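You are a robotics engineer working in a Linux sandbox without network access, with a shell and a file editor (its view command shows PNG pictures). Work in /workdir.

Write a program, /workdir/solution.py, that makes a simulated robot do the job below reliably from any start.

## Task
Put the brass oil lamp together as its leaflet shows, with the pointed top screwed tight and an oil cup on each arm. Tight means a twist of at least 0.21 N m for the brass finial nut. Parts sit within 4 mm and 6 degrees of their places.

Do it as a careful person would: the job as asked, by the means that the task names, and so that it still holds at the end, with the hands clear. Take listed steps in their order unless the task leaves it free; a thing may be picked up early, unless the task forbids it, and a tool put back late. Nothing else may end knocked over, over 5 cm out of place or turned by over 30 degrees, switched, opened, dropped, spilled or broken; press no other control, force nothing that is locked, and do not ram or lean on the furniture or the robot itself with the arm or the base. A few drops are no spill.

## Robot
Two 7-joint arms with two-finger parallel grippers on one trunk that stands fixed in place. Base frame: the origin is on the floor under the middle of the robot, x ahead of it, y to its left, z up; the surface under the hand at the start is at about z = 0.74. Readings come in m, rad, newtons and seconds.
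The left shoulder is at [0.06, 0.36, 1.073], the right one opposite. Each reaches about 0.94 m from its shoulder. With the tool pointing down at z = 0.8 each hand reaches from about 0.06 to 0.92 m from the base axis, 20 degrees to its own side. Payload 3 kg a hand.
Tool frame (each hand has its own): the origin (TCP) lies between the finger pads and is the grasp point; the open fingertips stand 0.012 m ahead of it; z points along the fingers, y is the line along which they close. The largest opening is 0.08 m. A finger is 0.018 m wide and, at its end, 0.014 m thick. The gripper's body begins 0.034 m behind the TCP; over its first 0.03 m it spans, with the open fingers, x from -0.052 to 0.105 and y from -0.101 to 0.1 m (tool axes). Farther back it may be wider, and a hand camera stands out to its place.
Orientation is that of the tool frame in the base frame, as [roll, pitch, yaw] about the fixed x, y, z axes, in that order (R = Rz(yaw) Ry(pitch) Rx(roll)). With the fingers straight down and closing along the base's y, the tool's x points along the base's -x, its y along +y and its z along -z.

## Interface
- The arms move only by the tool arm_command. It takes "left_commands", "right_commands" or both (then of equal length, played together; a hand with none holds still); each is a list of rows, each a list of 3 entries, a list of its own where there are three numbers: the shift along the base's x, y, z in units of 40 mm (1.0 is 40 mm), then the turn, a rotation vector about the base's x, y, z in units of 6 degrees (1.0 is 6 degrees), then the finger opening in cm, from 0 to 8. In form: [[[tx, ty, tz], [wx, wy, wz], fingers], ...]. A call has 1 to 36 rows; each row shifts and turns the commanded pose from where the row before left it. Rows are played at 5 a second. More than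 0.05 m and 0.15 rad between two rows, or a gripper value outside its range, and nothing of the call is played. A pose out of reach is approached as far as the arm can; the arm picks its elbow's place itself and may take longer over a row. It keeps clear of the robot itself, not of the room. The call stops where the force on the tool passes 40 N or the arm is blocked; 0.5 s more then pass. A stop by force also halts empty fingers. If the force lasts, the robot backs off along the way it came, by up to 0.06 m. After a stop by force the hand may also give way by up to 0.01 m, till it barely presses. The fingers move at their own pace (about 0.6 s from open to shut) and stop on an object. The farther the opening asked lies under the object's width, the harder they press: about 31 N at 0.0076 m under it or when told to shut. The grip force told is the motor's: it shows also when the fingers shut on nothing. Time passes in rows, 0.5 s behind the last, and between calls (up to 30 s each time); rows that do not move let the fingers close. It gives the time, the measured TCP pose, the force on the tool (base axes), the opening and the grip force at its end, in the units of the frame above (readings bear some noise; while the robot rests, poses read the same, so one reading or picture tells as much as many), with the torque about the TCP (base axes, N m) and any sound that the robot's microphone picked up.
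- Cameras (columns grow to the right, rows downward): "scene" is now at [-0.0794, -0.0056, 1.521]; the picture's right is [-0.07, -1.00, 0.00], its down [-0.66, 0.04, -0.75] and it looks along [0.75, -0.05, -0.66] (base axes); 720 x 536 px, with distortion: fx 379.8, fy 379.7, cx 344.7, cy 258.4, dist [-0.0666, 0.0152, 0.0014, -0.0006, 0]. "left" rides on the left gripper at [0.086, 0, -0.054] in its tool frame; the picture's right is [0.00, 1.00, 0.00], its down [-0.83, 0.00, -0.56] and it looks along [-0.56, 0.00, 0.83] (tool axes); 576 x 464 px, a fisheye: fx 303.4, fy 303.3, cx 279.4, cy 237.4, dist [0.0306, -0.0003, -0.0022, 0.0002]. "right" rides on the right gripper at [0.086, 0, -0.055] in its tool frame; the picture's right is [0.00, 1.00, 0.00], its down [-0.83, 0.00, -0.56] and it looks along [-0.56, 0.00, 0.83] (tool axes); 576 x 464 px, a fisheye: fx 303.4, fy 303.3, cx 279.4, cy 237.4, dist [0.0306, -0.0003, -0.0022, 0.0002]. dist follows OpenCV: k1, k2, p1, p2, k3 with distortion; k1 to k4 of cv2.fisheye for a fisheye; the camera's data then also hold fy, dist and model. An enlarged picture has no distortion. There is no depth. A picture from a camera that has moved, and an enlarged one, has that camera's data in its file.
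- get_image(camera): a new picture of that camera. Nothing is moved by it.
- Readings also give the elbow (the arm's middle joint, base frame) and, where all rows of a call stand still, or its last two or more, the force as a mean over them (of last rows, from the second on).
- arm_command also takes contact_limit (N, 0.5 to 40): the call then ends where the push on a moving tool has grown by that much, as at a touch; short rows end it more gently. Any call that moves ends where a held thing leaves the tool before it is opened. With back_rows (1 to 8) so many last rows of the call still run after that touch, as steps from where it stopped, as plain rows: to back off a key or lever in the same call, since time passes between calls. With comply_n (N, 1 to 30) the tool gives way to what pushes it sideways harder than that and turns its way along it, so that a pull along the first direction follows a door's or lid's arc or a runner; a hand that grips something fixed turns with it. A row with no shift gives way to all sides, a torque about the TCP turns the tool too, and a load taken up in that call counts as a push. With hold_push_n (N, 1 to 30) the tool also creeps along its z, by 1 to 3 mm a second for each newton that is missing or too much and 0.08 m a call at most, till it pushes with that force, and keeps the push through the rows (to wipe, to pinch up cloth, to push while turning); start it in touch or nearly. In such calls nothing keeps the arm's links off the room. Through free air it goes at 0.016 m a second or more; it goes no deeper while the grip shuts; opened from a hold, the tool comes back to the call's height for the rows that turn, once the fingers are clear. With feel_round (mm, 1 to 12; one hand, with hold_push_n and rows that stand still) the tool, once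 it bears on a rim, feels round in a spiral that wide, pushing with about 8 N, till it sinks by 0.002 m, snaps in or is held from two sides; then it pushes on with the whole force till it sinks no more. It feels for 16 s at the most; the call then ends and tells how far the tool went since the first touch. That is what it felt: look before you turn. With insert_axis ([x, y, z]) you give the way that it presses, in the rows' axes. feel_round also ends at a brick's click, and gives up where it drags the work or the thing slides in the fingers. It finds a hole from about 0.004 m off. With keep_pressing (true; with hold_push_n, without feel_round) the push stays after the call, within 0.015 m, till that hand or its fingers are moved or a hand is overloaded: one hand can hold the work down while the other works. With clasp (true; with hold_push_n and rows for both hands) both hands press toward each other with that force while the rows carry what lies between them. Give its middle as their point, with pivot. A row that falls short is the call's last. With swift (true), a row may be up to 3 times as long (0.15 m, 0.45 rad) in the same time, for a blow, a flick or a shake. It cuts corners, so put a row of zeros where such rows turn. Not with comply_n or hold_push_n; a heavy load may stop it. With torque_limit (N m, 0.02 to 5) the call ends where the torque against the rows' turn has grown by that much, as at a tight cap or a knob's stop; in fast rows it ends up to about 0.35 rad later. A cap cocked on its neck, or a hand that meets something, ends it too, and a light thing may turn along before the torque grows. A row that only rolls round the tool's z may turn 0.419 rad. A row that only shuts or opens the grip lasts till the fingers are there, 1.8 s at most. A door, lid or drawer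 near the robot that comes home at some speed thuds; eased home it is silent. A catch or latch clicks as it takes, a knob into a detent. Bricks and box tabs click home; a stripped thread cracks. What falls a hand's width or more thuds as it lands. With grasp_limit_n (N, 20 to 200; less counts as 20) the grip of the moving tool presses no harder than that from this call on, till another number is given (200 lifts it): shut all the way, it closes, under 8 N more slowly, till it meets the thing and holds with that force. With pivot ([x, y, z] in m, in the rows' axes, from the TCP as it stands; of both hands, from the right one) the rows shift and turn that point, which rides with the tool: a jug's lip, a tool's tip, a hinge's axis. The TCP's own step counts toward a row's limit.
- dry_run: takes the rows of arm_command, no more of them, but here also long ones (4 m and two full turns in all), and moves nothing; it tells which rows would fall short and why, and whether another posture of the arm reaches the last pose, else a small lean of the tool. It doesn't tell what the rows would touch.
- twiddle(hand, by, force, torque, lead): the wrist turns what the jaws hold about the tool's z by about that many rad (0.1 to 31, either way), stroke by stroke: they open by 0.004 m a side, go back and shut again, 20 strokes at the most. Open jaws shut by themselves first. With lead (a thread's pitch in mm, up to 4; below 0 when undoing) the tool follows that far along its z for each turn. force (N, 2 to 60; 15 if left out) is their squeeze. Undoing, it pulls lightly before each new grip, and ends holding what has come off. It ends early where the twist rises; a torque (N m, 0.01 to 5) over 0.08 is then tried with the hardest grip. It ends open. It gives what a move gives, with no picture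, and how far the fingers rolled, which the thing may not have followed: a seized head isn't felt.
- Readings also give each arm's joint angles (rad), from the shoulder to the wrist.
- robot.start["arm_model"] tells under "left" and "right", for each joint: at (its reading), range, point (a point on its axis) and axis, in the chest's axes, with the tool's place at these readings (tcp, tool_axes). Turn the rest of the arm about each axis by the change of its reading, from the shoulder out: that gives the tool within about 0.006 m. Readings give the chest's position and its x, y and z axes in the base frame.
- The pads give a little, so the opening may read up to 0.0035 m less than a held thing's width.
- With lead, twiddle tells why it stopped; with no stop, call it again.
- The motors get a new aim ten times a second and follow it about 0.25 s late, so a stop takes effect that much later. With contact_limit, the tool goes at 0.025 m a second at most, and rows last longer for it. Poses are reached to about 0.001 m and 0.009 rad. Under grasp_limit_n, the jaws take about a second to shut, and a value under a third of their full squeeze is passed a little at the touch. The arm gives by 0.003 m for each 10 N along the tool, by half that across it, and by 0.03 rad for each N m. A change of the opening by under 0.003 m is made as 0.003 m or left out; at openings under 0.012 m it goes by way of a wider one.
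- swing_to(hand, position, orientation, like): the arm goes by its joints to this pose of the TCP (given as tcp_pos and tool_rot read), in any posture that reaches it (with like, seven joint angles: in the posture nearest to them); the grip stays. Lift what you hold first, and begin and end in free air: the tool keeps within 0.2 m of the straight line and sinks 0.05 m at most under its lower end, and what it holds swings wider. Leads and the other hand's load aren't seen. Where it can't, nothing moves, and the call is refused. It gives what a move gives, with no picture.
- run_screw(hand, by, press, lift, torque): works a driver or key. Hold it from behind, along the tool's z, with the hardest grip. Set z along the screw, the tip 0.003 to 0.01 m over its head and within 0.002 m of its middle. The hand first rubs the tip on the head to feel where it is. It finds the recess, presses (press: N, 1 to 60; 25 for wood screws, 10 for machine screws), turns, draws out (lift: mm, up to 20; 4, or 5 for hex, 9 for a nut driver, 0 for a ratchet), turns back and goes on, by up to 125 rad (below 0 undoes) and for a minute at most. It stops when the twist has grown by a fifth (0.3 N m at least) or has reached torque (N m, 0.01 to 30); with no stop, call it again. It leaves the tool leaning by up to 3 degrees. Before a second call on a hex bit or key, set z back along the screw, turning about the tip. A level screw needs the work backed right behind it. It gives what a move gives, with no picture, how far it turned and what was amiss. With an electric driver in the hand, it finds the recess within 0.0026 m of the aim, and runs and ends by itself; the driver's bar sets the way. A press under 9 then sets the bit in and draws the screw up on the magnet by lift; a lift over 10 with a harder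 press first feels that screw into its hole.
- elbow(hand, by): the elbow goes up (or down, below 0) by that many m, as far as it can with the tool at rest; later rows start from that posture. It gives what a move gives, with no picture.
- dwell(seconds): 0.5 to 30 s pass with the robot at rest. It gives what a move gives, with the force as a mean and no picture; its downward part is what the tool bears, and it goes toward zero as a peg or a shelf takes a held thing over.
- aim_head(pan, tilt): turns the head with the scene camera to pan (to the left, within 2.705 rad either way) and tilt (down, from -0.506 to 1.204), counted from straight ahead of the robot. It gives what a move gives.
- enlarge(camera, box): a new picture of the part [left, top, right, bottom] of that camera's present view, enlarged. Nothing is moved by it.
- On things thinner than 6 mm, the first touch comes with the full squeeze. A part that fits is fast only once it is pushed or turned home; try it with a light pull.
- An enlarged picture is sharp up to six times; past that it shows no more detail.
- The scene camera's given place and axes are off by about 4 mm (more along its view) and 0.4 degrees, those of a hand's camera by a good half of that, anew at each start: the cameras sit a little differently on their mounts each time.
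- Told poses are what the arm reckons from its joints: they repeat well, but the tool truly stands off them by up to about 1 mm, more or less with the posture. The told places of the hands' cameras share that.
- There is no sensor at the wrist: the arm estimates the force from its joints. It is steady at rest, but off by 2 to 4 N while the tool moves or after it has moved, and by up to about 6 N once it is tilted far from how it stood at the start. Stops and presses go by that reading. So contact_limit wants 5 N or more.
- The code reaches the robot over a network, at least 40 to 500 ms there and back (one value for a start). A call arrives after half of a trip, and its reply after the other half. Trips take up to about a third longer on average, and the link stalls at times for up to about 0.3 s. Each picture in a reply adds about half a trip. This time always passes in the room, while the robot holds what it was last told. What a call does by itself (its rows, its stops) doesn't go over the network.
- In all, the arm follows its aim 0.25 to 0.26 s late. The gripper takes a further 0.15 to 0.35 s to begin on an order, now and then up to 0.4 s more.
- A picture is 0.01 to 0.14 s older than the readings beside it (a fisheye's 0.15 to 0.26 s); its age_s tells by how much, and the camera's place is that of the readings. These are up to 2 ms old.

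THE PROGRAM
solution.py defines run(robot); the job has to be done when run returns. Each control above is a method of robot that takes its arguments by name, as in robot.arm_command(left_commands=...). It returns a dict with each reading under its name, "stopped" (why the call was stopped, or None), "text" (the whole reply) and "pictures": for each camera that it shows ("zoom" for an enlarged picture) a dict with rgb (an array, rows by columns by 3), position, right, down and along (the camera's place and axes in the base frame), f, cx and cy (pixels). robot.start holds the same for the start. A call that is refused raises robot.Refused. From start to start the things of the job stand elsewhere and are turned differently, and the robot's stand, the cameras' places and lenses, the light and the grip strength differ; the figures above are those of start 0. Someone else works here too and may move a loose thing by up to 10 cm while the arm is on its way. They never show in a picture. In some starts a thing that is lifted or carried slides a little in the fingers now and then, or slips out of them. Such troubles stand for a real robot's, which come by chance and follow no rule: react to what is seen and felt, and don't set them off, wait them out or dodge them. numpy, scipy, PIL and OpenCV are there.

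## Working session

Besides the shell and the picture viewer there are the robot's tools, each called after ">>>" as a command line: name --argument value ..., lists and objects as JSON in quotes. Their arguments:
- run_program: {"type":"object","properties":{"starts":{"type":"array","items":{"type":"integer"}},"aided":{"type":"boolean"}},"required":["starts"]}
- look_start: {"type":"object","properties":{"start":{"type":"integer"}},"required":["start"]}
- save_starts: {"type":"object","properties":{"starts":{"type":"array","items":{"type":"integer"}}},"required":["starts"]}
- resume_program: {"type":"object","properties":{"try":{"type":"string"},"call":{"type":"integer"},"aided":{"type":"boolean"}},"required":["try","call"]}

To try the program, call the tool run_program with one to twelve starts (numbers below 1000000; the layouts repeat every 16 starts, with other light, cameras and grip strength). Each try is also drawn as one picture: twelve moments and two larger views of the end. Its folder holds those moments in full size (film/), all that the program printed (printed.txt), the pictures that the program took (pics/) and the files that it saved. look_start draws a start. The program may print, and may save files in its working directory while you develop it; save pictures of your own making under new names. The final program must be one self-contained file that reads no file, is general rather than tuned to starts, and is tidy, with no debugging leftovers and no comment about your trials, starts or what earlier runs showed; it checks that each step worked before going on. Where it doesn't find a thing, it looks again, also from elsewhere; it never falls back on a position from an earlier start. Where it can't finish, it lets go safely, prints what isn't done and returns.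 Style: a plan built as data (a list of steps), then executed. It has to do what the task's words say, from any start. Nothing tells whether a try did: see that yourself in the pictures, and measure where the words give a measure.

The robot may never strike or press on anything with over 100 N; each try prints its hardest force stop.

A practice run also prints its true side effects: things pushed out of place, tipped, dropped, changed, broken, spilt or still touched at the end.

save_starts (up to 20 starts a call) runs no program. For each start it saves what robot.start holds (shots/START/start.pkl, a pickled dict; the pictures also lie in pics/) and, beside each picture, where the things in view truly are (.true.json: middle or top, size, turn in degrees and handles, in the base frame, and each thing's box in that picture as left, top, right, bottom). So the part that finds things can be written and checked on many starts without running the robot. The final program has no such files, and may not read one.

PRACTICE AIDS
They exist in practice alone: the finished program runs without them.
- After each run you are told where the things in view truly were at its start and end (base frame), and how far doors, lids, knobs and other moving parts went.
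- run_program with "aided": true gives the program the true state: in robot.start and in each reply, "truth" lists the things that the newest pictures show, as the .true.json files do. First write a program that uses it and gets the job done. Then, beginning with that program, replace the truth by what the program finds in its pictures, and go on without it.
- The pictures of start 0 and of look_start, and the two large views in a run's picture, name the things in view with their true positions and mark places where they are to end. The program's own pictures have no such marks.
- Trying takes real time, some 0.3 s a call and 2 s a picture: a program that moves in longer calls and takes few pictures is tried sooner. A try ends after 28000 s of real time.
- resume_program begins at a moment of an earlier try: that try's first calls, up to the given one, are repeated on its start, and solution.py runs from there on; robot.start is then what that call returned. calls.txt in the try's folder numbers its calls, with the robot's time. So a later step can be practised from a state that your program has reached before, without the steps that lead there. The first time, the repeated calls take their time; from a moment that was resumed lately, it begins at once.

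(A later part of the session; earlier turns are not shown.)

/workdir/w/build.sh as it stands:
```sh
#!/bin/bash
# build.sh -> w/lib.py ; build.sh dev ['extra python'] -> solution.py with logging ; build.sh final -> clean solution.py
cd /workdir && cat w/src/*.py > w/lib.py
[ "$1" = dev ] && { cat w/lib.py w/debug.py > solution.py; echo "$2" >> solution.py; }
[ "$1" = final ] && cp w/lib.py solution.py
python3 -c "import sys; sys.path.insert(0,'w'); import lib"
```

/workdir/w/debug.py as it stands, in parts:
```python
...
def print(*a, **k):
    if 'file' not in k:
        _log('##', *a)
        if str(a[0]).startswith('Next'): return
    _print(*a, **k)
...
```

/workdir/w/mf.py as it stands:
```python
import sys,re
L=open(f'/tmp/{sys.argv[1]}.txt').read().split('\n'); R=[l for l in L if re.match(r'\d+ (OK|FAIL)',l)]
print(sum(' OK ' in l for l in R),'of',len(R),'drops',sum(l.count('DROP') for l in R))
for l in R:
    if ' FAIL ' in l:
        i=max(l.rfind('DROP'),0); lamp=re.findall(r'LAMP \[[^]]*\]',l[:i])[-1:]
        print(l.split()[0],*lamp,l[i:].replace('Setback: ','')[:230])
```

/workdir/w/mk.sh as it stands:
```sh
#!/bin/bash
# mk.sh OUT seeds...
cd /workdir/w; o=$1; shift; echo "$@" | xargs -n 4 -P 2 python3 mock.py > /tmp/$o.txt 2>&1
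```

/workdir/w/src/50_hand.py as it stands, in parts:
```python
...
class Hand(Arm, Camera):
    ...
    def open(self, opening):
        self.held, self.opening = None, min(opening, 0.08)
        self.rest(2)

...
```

```bash
cd /workdir && sed -n 1700,2267p solution.py
```

```text
            raise Setback("the lamp is not to be seen standing on the table")

    def search(self, found, kind):
        """Look with the head, then with the hands from several places, until something is found."""
        wanted = None if kind is FOOT else kind
        if not found():
            self.survey(wanted)
        for x, y in ((0.66, 0.28), (0.76, 0.12), (0.62, -0.06), (0.42, 0.1)):
            for hand in self.hands:
                if not found():
                    place = np.array([x, -y * hand.inward, 1.08])
                    self.go(hand, stances_at(place, hand.bearing(place), -4 * DEG))
                    self.look_about(hand, place, wanted, 0.55)
        if not found():
            raise Setback(f"the {kind.name} is nowhere to be seen")
        return found()

    def find_foot(self):
        self.search(lambda: self.room.lamp, FOOT)

    def look_about(self, hand, place, wanted, radius=0.14):
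        """Take note of the parts that a hand's camera shows around a place."""
        return self.room.update(hand.look(), lambda points: length(points - place) < radius, wanted)

    def look_at_lamp(self, hand):
        """Take a picture of the lamp; returns it, or None if the lamp turns out to have moved."""
        lamp, view = self.room.lamp, hand.look()
        before = carry(lamp.pose, X * ARM_LENGTH), lamp.place
        if not lamp.sight(view):
            self.survey()
            return None
        shift = length(np.subtract(before, (carry(lamp.pose, X * ARM_LENGTH), lamp.place))).max()
        return view if shift < 0.012 else None

    def inspect(self):
        self.survey()
        self.inspected = len(self.room.lamp.cups) == len(SOCKETS)

    # -- taking parts

    def reach_for(self, grasp, ways):
        """Bring the fingers to a part; returns the grasp as a closer look has corrected it, or
        None if that look calls for another plan."""
        hand, room, expected = grasp.hand, self.room, grasp.thing
        hand.opening = grasp.opening
        self.go(hand, backed_off(grasp.stance))
        found = self.look_about(hand, expected.middle, expected.kind)
        same = [thing for thing in found if thing.kind is expected.kind
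                and length(thing.middle - expected.middle) < 0.025]
        if not same and expected in room.loose:
            room.loose.remove(expected)
            room.mishaps.append(grasp.stance)
        alike = [(new.cost + turn / (4 * DEG), new) for thing in same for new in ways(hand, room, thing)
                 if (turn := length(wrap(new.stance[3:] - grasp.stance[3:]))) < 17 * DEG]
        if not alike:
            return None
        grasp = min(alike, key=lambda option: option[0])[1]
        hand.move(backed_off(grasp.stance, 0.05))
        hand.feel(grasp.stance)
        if hand.short_of(grasp.stance) > 5 * MM:
            raise Setback(f"the fingers met something on their way to the {expected.kind.name}")
        room.loose.remove(grasp.thing)
        return grasp

    @staticmethod
    def grip(grasp):
        hand, kind = grasp.hand, grasp.thing.kind
        hand.shut()
        if not 3 * MM < hand.gap < grasp.opening - 0.012:
            raise Setback(f"the fingers did not get hold of the {kind.name}")
        held = in_hand(grasp.thing, hand.tool)
        held = turned(held, rot(between(held[:3, 2], held[:3, 2] * [1, 0, 1])), PAD)
        hand.held = Thing(kind, shifted(held, -held[1, 3] * Y))

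    def lift(self, hand):
        """Raise the held part, away from the table's edge, and look at it."""
        raised = moved(hand.stance, Z * 0.018)
        ends = moved(raised, Z * 0.03 + 0.025 * spun(X, YAWS[::2, 0]))
        strain, space = hand.assess(ends, self.room.obstacles(), hand.gap, hand.load)
        costs = strain + 20 * ramp(space, 0.03, -0.02) ** 2 + 5 * self.room.brink(ends)
        end = cheapest(ends, costs, f"lift the {hand.held.kind.name}")
        hand.move(raised, end, pace=0.008, slop=0.02)
        hand.see_load(hand.look())

    @staticmethod
    def let_go(hand, spare=SPARE_OPENING):
        hand.open(hand.gap + spare)
        distances = np.array([0.065, 0.05, 0.035, 0.02])
        retreats = backed_off(hand.stance, distances[:, None])
        reachable = np.isfinite(hand.posture(retreats)[0]) | (distances == distances[-1])
        hand.move(retreats[reachable][0], slop=0.03)

    def set_down(self, hand):
        """Put the held part on the table, and see how it has come to lie."""
        kind = hand.held.kind
        own_job = kind is not CUP and hand.distance(self.room.lamp.place) < 0.86
        stance = cheapest(*table_places(hand, self.room, hand if own_job else self.lamp_hand),
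                          f"put the {kind.name} down")
        self.go(hand, moved(stance, Z * 0.04))
        hand.feel(stance, force=6)
        self.let_go(hand, 2 * SPARE_OPENING)
        self.look_about(hand, stance[:3], kind)

    def draw_nearer(self, grasp):
        """Slide a part over the table, pinched or under the fingertips, to where it is handier."""
        hand, thing, room = grasp.hand, grasp.thing, self.room
        if grasp.opening:
            self.grip(grasp)
        else:
            hand.feel(moved(hand.stance, Z * -4 * MM), force=6, pace=CREEPING)
        ways = spun(X, hand.bearing(hand.stance) + YAWS[:, 0])
        shifts = ways * np.linspace(0.02, 0.09, 6)[:, None, None]
        tracks = moved(hand.stance, shifts + Z * (2 * MM if hand.held else -1.2 * MM))
        obstacles = room.obstacles(keep=lambda points: thing.shape.distance(points) > 4 * MM)
        load = thing.shape.placed(inverse(hand.tool))
        costs = hand.cost(moved(grasp.stance, shifts), obstacles, hand.gap + SPARE_OPENING, load)
        brink, space = room.brink(thing.middle + shifts), room.elbow_room(thing.middle + shifts)
        possible = np.isfinite(np.cumsum(costs, 0)) & (brink < max(0.7, room.brink(thing.middle)))
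        costs += (60 * np.maximum(hand.distance(tracks), EASY_REACH) + 2 * brink
                  + 3 * ramp(space - thing.kind.radius, 0.07, 0) ** 2)
        end = cheapest(tracks, np.where(possible, costs, np.inf), f"slide the {thing.kind.name} free")
        hand.feel(end, force=14)
        self.let_go(hand, 2 * SPARE_OPENING * bool(hand.held))
        self.look_about(hand, end[:3], thing.kind)

    def rate_grasps(self, thing):
        """All grasps of a part with their costs: to take it to its place, and to regrasp it."""
        direct, indirect, places = [], [], socket_places if thing.kind is CUP else rod_places
        for hand in self.hands:
            options = grasps(hand, self.room, thing)
            if options:
                placing = places(hand, self.room, thing.kind, PLACING_TILTS)[1]
                placing = np.minimum(placing.reshape(-1, len(PLACING_TILTS)).min(0), 1e3)
            for grasp in options:
                tilt = grasp.upright_tilt
                direct.append((grasp.cost + np.interp(tilt, PLACING_TILTS, placing, 1e3, 1e3), grasp))
                lean = abs(tilt - np.clip(tilt, -45 * DEG, 33 * DEG))
                indirect.append((grasp.cost + lean / (4 * DEG), grasp))
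        return [option for option in direct if option[0] < 60], indirect

    def pick_up(self, options):
        """Lift a part in the best of some rated grasps; returns the hand, or None if it has moved."""
        chosen = min(options, key=lambda option: option[0])[1]
        try:
            if grasp := self.reach_for(chosen, grasps):
                self.grip(grasp)
                self.lift(grasp.hand)
        except Setback:
            self.room.mishaps.append(chosen.stance)
            raise
        return grasp and grasp.hand

    def rearrange(self, things, options):
        """Put or slide one of some parts to a better place; returns whether any is within reach."""
        if options:
            if hand := self.pick_up(options):
                self.set_down(hand)
            return True
        pinches = [grasp for hand in self.hands for thing in things
                   for grasp in fingertip_grasps(hand, self.room, thing)]
        chosen = min(pinches, key=lambda pinch: pinch.cost, default=None)
        if chosen and (grasp := self.reach_for(chosen, fingertip_grasps)):
            self.draw_nearer(grasp)
        return bool(pinches)

    def work_free(self, things, options, lamp_first=False):
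        """Move a part that is hard to take, or what is in its way; returns False if nothing helps."""
        remedies = [lambda: self.rearrange(things, options), lambda: self.make_way(things[0])]
        if (lamp_first or not options) and not self.room.lamp.armed:
            remedies.reverse()
        return any(remedy() for remedy in remedies) or self.clear_track(things[0])

    def fetch(self, kind):
        """Take a part in a grasp that suits one of its places, regrasping it if need be."""
        def lying_about():
            things = [thing for thing in self.room.loose if thing.kind is kind]
            if kind is CUP:
                return sorted(things, key=lambda cup: -self.lamp_hand.distance(cup.middle))
            return sorted(things, key=lambda thing: -thing.support)[:1]

        for _ in range(8):
            things, direct, indirect = self.search(lying_about, kind), [], []
            for thing in things:
                if not direct:
                    direct, more = self.rate_grasps(thing)
                    indirect = indirect or more
            if direct:
                if hand := self.pick_up(direct):
                    return hand
            elif not self.work_free(things, indirect, lamp_first=things[0].upright):
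                raise Setback(f"the {kind.name} is out of reach")
        raise Setback(f"no grasp of the {kind.name} suits its place")

    # -- the lamp's place

    @property
    def lamp_hand(self):
        return min(self.hands, key=lambda hand: hand.distance(self.room.lamp.place))

    def stretch(self, places):
        """How far the nearer hand has to reach to places; the one beside the cups is preferred."""
        cups = [thing.middle for thing in self.room.loose if thing.kind is CUP] or [self.room.lamp.place]
        beside, other = sorted(self.hands, key=lambda hand: hand.distance(np.mean(cups, 0)))
        return np.minimum(beside.distance(places), other.distance(places) + 0.022)

    def awkwardness(self, places, wanted):
        """By how much a lamp at these places is too far off, or in the way, for the work left."""
        stretch = self.stretch(places)
        total = (0.7 * np.maximum(stretch - 0.7, 0) + 2 * np.maximum(stretch - 0.73, 0)
                 + sum(np.maximum(hand.distance(places) - 0.81, 0) for hand in self.hands)
                 + 0.03 * self.room.brink(places))
        for thing in self.room.loose:
            by = hindrance(self.hands, self.room, thing, places)
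            if thing is wanted:
                total += 4 * by + 15 * np.maximum(by - HIDDEN / 2, 0)
            total += (0.15 if needs_swivel(thing.kind) else 0.7) * by
        return total

    def better_stands(self, wanted, staying):
        """Some handier places to which the lamp can go in a straight line past the parts that are
        staying, the best one first."""
        room, here = copy(self.room), self.room.lamp.place
        room.loose = staying
        spots = np.vstack([here, room.spots[length(room.spots - here) < 0.2]])
        tracks = here + (spots - here) * np.linspace(0, 1, 12)[:, None, None]
        space = room.elbow_room(tracks, lamp=False) - FOOT.radius
        costs = self.awkwardness(spots, wanted) + 0.13 * length(spots - here)
        gain = costs[0] - costs - 0.01 * ramp(space[-1], 0.04, 0.01)
        worthwhile = (gain > 0.008) & (space.min(0) > min(0.012, space[0, 0] - MM))
        return spots[worthwhile][np.argsort(-gain[worthwhile])][:200 if room.lamp.armed else 48:4]

    def lamp_move(self, wanted=None):
        """The hand, its stance and the goal for sliding the lamp to a handier place; or None."""
        room, lamp = self.room, self.room.lamp
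        for goal in self.better_stands(wanted, room.loose):
            grips = {hand: lamp_grips(hand, room, goal - lamp.place) for hand in self.hands}
            hand = min(self.hands, key=lambda hand: grips[hand][1].min())
            if np.isfinite(grips[hand][1]).any():
                return hand, cheapest(*grips[hand], "move the lamp"), goal
        return None

    def make_way(self, wanted):
        """Slide the lamp out of the way of a wanted part; returns whether there is a better place."""
        if move := self.lamp_move(wanted):
            self.slide_lamp(*move)
        return bool(move)

    def bring_out_hidden(self):
        """Work at freeing a part that the lamp would hide at its goal; False if there is none."""
        room, lamp = self.room, self.room.lamp
        return any(self.work_free([thing], self.rate_grasps(thing)[1])
                   for thing in room.loose if thing.kind not in lamp.stack
                   and hindrance(self.hands, room, thing, lamp.goal[None])[0] > HIDDEN)

    def clear_track(self, wanted=None):
        """Put aside a part that keeps the lamp from a handier place; False if there is none."""
        room, lamp = self.room, self.room.lamp
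        goals = self.better_stands(wanted, [wanted] if wanted else [])
        if not len(goals):
            return False
        lamp.goal = goals[0]
        track = np.linspace(lamp.place, lamp.goal, 8)[:, :2]
        return any(self.rearrange([thing], self.rate_grasps(thing)[1])
                   for thing in room.loose if thing is not wanted
                   and cdist(track, thing.shape.surface[:, :2]).min() < FOOT.radius + 0.015)

    def settle_lamp(self):
        """Stand the lamp within easy reach; with the bracket on, it can only be pushed aside."""
        lamp = self.room.lamp
        for rounds_left in range(9, -1, -1):
            move = self.lamp_move()
            lamp.goal = move[-1] if move else lamp.place
            if rounds_left > 4 and self.bring_out_hidden():
                continue
            if rounds_left and self.stretch(lamp.goal) > FARTHEST_STAND and self.clear_track():
                continue
            if not move or (self.slide_lamp(*move) and self.stretch(lamp.place) < FARTHEST_STAND):
                break
        lamp.stand = lamp.place

    def slide_lamp(self, hand, stance, goal):
        """Draw or push the lamp to a goal; returns False if it was not where it was thought to be."""
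        lamp, hand.opening = self.room.lamp, WAIST_OPENING
        supposed = lamp.place
        self.go(hand, backed_off(stance))
        if self.look_at_lamp(hand) is None:
            return False
        stance = moved(stance, lamp.place - supposed)
        hand.feel(stance)
        if hand.short_of(stance) > 5 * MM:
            raise Setback("the fingers met something on their way to the lamp")
        if lamp.armed:
            stance = moved(stance, RUN_UP * unit(goal - lamp.place))
        else:
            hand.shut()
            if abs(hand.gap - 2 * (VASE if VASE in lamp.stack else ROD).radius) > 6 * MM:
                raise Setback("the fingers did not get hold of the lamp")
        hand.feel(moved(stance, goal - lamp.place), force=20 + 6 * lamp.armed)
        lamp.pose = shifted(lamp.pose, (hand.stance - stance)[:3] * [1, 1, 0])
        self.let_go(hand, WAIST_OPENING - hand.gap)
        self.look_at_lamp(hand)
        return True

    # -- building

    def rod_bearing(self, hand, view):
        """The level direction across the line of sight, as long as the sighting is trusted, and
        the rod's coordinate along it; None if neither rod nor lamp is seen in its place."""
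        lamp = self.room.lamp
        hand.see_load(view)
        across = unit(np.cross(Z, lamp.tip - view.eye))
        cover = hand.load.placed(hand.tool) + combined(lamp.things[1:])
        offset = rod_offset(view, lamp.tip, across, cover)
        if offset is not None:
            return np.r_[across, across @ lamp.tip + offset]
        return 0.3 * np.r_[across, across @ lamp.tip] if lamp.sight(view, reach=0.01) else None

    def line_up_on_rod(self, hand, nudge):
        """Bring the held part's bore over the rod's tip; returns False if the lamp has moved."""
        room, lamp, kind = self.room, self.room.lamp, hand.held.kind
        stances, costs = rod_places(hand, room, kind, upright_tilt(hand.held.pose)[None])
        if kind.symmetry:
            # The bracket is turned so that even its farthest socket is well within reach.
            turns = (tool_at(stances) @ hand.held.pose)[..., :3, :3]
            sockets = carry(frame(lamp.place, turns), SOCKETS[:, :3, 3])
            costs = costs + 300 * self.stretch(sockets).max(-1)
        above = cheapest(stances, costs, f"put the {kind.name} on the rod")

        # The rod is sighted from both sides and from in front, which gives its distance too.
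        asides = moved(above, grid([-0.03], [0.07, -0.07], [0.012]) @ about(Z, above[3]).T)
        asides = asides[np.isfinite(hand.cost(asides, room.obstacles(), hand.gap, hand.load))]
        first, *others = *sorted(asides, key=hand.short_of), above
        self.go(hand, first)
        hand.rest(1)
        view = self.look_at_lamp(hand)
        if view is None:
            return False
        bearings = [self.rod_bearing(hand, view)]
        for stance in [*others[:-1], self.over(hand, lamp.tip, above[3])]:
            hand.move(stance)
            hand.rest(1)
            bearings.append(self.rod_bearing(hand, hand.look()))
        if any(bearing is None for bearing in bearings):
            return False
        across, coordinates = np.array(bearings)[:, :3], np.array(bearings)[:, 3]
        shift = np.linalg.solve(across.T @ across + 0.01 * np.eye(3),
                                across.T @ (coordinates - across @ lamp.tip))
        lamp.pose = shifted(lamp.pose, shift)
        hand.move(self.over(hand, lamp.tip + about(Z, above[3]) @ nudge, above[3]))
        return True

    @staticmethod
    def over(hand, target, yaw):
        """The stance that holds the part upright, its lower end just above a target."""
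        return bringing(hand.held.pose[:3, 3], target + Z * HOVER, yaw, upright_tilt(hand.held.pose))

    @staticmethod
    def ease_down(hand, z, slop):
        """Lower a part along the rod, jiggling it where it catches; returns whether it got down."""
        goal, shares = at_height(hand.stance, z), np.linspace(0, 1, 9)
        for radius in np.array([0, 1.5, 2.2, 3]) * MM:
            if hand.stance[2] < z + slop:
                break
            if radius:
                circle = radius * spun(X, 2 * np.pi * shares) - np.outer(1 + shares, Z * MM)
                hand.feel(*moved(at_height(goal, hand.stance[2]), circle), force=15)
            hand.feel(goal, force=8)
        return hand.stance[2] < z + slop

    def slide_down(self, hand):
        """Swivel the hand to the side of the threaded part, and bring that down to its seat."""
        kind, (yaw, tilt) = hand.held.kind, hand.stance[3:]
        pose, pivot = hand.tool @ hand.held.pose, carry(hand.held.pose, Z * hand.held.kind.bearing_z)
        tilts = np.r_[np.linspace(tilt, SIDE_TILT + DEG, 5)[1:], SIDE_TILT]
        hand.held = None        # from here on the rod guides the part, even if it slips
        hand.feel(*bringing(pivot, carry(hand.tool, pivot), yaw, tilts), force=15, pace=0.008)
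        if hand.gap > kind.width / 2:
            stances, costs = descents(hand, self.room, kind, yaw)
            lowest = cheapest(stances, np.minimum(costs, 1e3 - stances[..., 2]), "lower the part")[2]
            seated = hand.stance[2] - pose[2, 3] + self.room.lamp.part(kind).pose[2, 3]
            self.ease_down(hand, max(seated + MM, lowest), 8 * MM)

    def thread(self, kind):
        """Put a part onto the rod and see that it sits in its place."""
        lamp, hand = self.room.lamp, self.fetch(kind)
        seat = lamp.part(kind).pose[2, 3]
        for nudge in NUDGES:
            if kind is BRACKET and not lamp.settled:
                raise Setback("the lamp no longer stands where it was put")
            if not self.line_up_on_rod(hand, nudge):
                continue
            above = hand.stance
            on_tip = above[2] - HOVER
            lowest = max(lamp.tip[2] - (24 * MM if needs_swivel(kind) else DEEPEST),
                         on_tip - (lamp.tip[2] - seat) - 2 * MM)
            hand.feel(at_height(above, lowest), force=7, pace=CREEPING)
            if on_tip - hand.stance[2] > 2.3 * MM and self.ease_down(hand, lowest, 4.3 * MM):
                break
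            hand.move(above, slop=0.02)
        else:
            raise Setback(f"the {kind.name} does not go onto the rod")
        spin = (hand.tool @ hand.held.pose)[:2, 0]
        if needs_swivel(kind):
            self.slide_down(hand)
        if kind.symmetry:
            lamp.pose = frame(lamp.place, about(Z, np.arctan2(spin[1], spin[0])))
        self.let_go(hand, kind.width + SPARE_OPENING - hand.gap)
        if lamp.evidence(hand.look(), lamp.part(kind)) < 0.4:
            raise Setback(f"the {kind.name} is not seen in its place")
        lamp.stack.append(kind)

    @staticmethod
    def twist_held(hand):
        """Turn the finial a little further; returns the torque that it then holds against."""
        hand.shut()
        hand.play(np.zeros((4, 3)), np.tile(Z * -11 * DEG / 4, (4, 1)))
        gripped = hand.reading("ft_torque")[2]
        hand.open(FINIAL.width + 0.012)
        hand.rest()
        return gripped - hand.reading("ft_torque")[2]

    def screw_tight(self):
        """Run the finial down its thread, then tighten it until it bears the torque asked for."""
        lamp, hand = self.room.lamp, self.lamp_hand
        hand.opening = FINIAL.width + SPARE_OPENING
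        yaw = hand.bearing(lamp.place) + hand.mid_yaw / 2
        self.go(hand, backed_off(stances_at(lamp.tip + Z * 0.02, yaw, 12 * DEG), 0.05))
        view = self.look_at_lamp(hand)
        if view is None:
            raise Setback("the lamp has moved")
        finial, support = max((fit(view, FINIAL, shifted(lamp.pose @ SEATS[FINIAL], Z * rise),
                                   (1.5, 1.5, 2, 0, 0, 0), combined(lamp.things[:-1]))
                               for rise in (0, THREAD_LENGTH)), key=lambda match: match[1])
        if support < 0.3:
            raise Setback("the finial is not seen on the rod")
        stance = stances_at(carry(finial, Z * (FINIAL.grip_z + MM)), yaw, 0)
        hand.move(backed_off(stance, 0.025))
        hand.feel(stance)
        for _ in range(4):
            if self.link("twiddle", hand=hand.name, by=16, lead=THREAD_PITCH_MM,
                         torque=TIGHT_TORQUE + 2 * TORQUE_MARGIN)["stopped"]:
                break
        hand.open(FINIAL.width + 0.012)
        hand.move(stances_at(hand.stance, yaw + 55 * DEG, 0), pace=BRISK)
        # The fingers ride over the nut's corners, so only some twists meet its full resistance.
        firm_twists = itertools.accumulate(int(self.twist_held(hand) > TIGHT_TORQUE + TORQUE_MARGIN)
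                                           for _ in range(12))
        tight = 2 in firm_twists
        hand.move(backed_off(hand.stance, 0.03), backed_off(hand.stance + [0, 0, 0, 0, 12 * DEG]))
        lamp.finial_rise = 0
        view = self.look_at_lamp(hand)
        if not tight or (view and lamp.evidence(view, lamp.part(FINIAL)) < 0.3):
            raise Setback("the finial is not tight yet")
        lamp.tight = True

    def fit_cup(self):
        """Put one cup into a free socket and see that it sits there."""
        room, lamp = self.room, self.room.lamp
        costs = [socket_places(hand, room, CUP, GRASP_TILTS[3:-1])[1] for hand in self.hands]
        if np.isinf(costs).all() and not self.make_way(None):
            raise Setback("no free socket is within reach")
        hand = self.fetch(CUP)
        for nudge in NUDGES:
            above = cheapest(*socket_places(hand, room, CUP, upright_tilt(hand.held.pose)[None]),
                             "put the cup in a socket")
            socket = min(range(len(SOCKETS)),
                         key=lambda index: length(lamp.cup(index).middle - above[:3]))
            self.go(hand, backed_off(above, 0.02))
            hand.rest(1)
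            view = self.look_at_lamp(hand)
            if view is None:
                continue
            hand.see_load(view)
            seat = lamp.cup(socket).pose[:3, 3]
            above = self.over(hand, seat + Z * 11 * MM + about(Z, above[3]) @ nudge, above[3])
            hand.move(above)
            hand.feel(moved(above, Z * -(HOVER + 15 * MM)), force=6, pace=CREEPING)
            if 7.5 * MM < above[2] - hand.stance[2] - HOVER < 14.3 * MM:
                break
            hand.move(above, slop=0.02)
        else:
            raise Setback("the cup does not go into its socket")
        self.let_go(hand, 0.012)
        if lamp.evidence(hand.look(), lamp.cup(socket)) < 0.4:
            raise Setback("the cup is not seen in its socket")
        lamp.cups.add(socket)

    # -- after a setback

    def stand_back(self):
        """Put down whatever is held, open the hands and take them out of the way."""
        for hand in self.hands:
            if hand.held:
                self.set_down(hand)
            elif length(hand.stance - hand.berth) > 0.03:
                hand.open(max(hand.gap + 0.01, 0.05))
                if hand.assess(hand.stance[None], self.room.obstacles(), hand.gap)[1] < 0.025:
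                    hand.move(backed_off(hand.stance, 0.05), slop=0.05)
        self.park(*self.hands)


# ------------------------------------------------------------------ the plan

@dataclass(frozen=True)
class Step:
    goal: str
    action: Callable[[Workshop], None]
    done: Callable[[Workshop], bool]


def on_lamp(test):
    return lambda shop: shop.room.lamp is not None and test(shop.room.lamp)


def threading(kind):
    return Step(f"put the {kind.name} on the rod", lambda shop: shop.thread(kind),
                on_lamp(lambda lamp: kind in lamp.stack))


def fitting_cup(number):
    return Step(f"put oil cup {number} on its arm", Workshop.fit_cup,
                on_lamp(lambda lamp: len(lamp.cups) >= number))


PLAN = [
    Step("find the lamp's foot", Workshop.find_foot, on_lamp(lambda lamp: True)),
    threading(COLLAR),
    threading(DISH),
    threading(VASE),
    threading(BEAD),
    Step("draw the lamp within easy reach", Workshop.settle_lamp,
         on_lamp(lambda lamp: lamp.settled or lamp.armed)),
    threading(BRACKET),
    threading(REEL),
    threading(FINIAL),
    Step("screw the finial tight", Workshop.screw_tight, on_lamp(lambda lamp: lamp.tight)),
    *(fitting_cup(number) for number in range(1, len(SOCKETS) + 1)),
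    Step("stand back and check the lamp", Workshop.inspect, lambda shop: shop.inspected),
]
TRIES_PER_STEP = 6
TROUBLES = (Setback, ValueError, IndexError, RuntimeError, cv2.error)   # the latter from odd pictures


def run(robot):
    shop, tries, unsure = Workshop(robot), Counter(), False
    while pending := [step for step in PLAN if not step.done(shop)]:
        step = pending[0]
        if tries[step] >= TRIES_PER_STEP:
            break
        try:
            if unsure:
                shop.stand_back()
                shop.survey()
                unsure = False
            else:
                print(f"Next: {step.goal}.")
                tries[step] += 1
                step.action(shop)
        except TROUBLES as setback:
            print(f"Setback: {setback}.")
            tries[step] += unsure
            unsure = True
    if pending:
        with suppress(*TROUBLES):
            shop.stand_back()
        print("Not done: " + "; ".join(step.goal for step in pending) + ".")
    else:
        print("The lamp is assembled.")
```

```bash
cd /workdir/w && tail -c 120 src/50_hand.py | cat -A | tail -3; head -c 100 src/60_room.py | cat -A | head -3; echo >> src/50_hand.py; ./build.sh final; grep -n -B3 "what is known of the room" ../solution.py; awk '{ if (length($0)>105) print FILENAME": "FNR": "length($0) }' ../solution.py
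python3 - <<'E'
import ast,re
src=open('/workdir/solution.py').read()
t=ast.parse(src)
names=set()
for n in ast.walk(t):
    if isinstance(n,(ast.FunctionDef,ast.ClassDef)): names.add(n.name)
    if isinstance(n,ast.Name) and isinstance(n.ctx,ast.Store): names.add(n.id)
    if isinstance(n,ast.Attribute) and isinstance(n.ctx,ast.Store): names.add(n.attr)
    if isinstance(n,(ast.Import,ast.ImportFrom)):
        for a in n.names: names.add(a.asname or a.name)
    if isinstance(n,ast.arg): names.add(n.arg)
print([n for n in names if len(re.findall(r'\b'+re.escape(n)+r'\b',src))<2])
E
time ./mk.sh m $(seq 0 15); python3 mf.py m | tail -20
```

```text
.name} is not in the fingers as it should be")$
        self.held = Thing(kind, inverse(tool) @ best.pose, best.support)$
$
# ------------------------------------------------------------------ what is known of the room$
$
1241-        self.held = Thing(kind, inverse(tool) @ best.pose, best.support)
1242-
1243-
1244:# ------------------------------------------------------------------ what is known of the room
['__add__', '__call__', 'run']
16 of 16 drops 0
real	6m25.407s
user	12m32.942s
sys	0m0.866s
```

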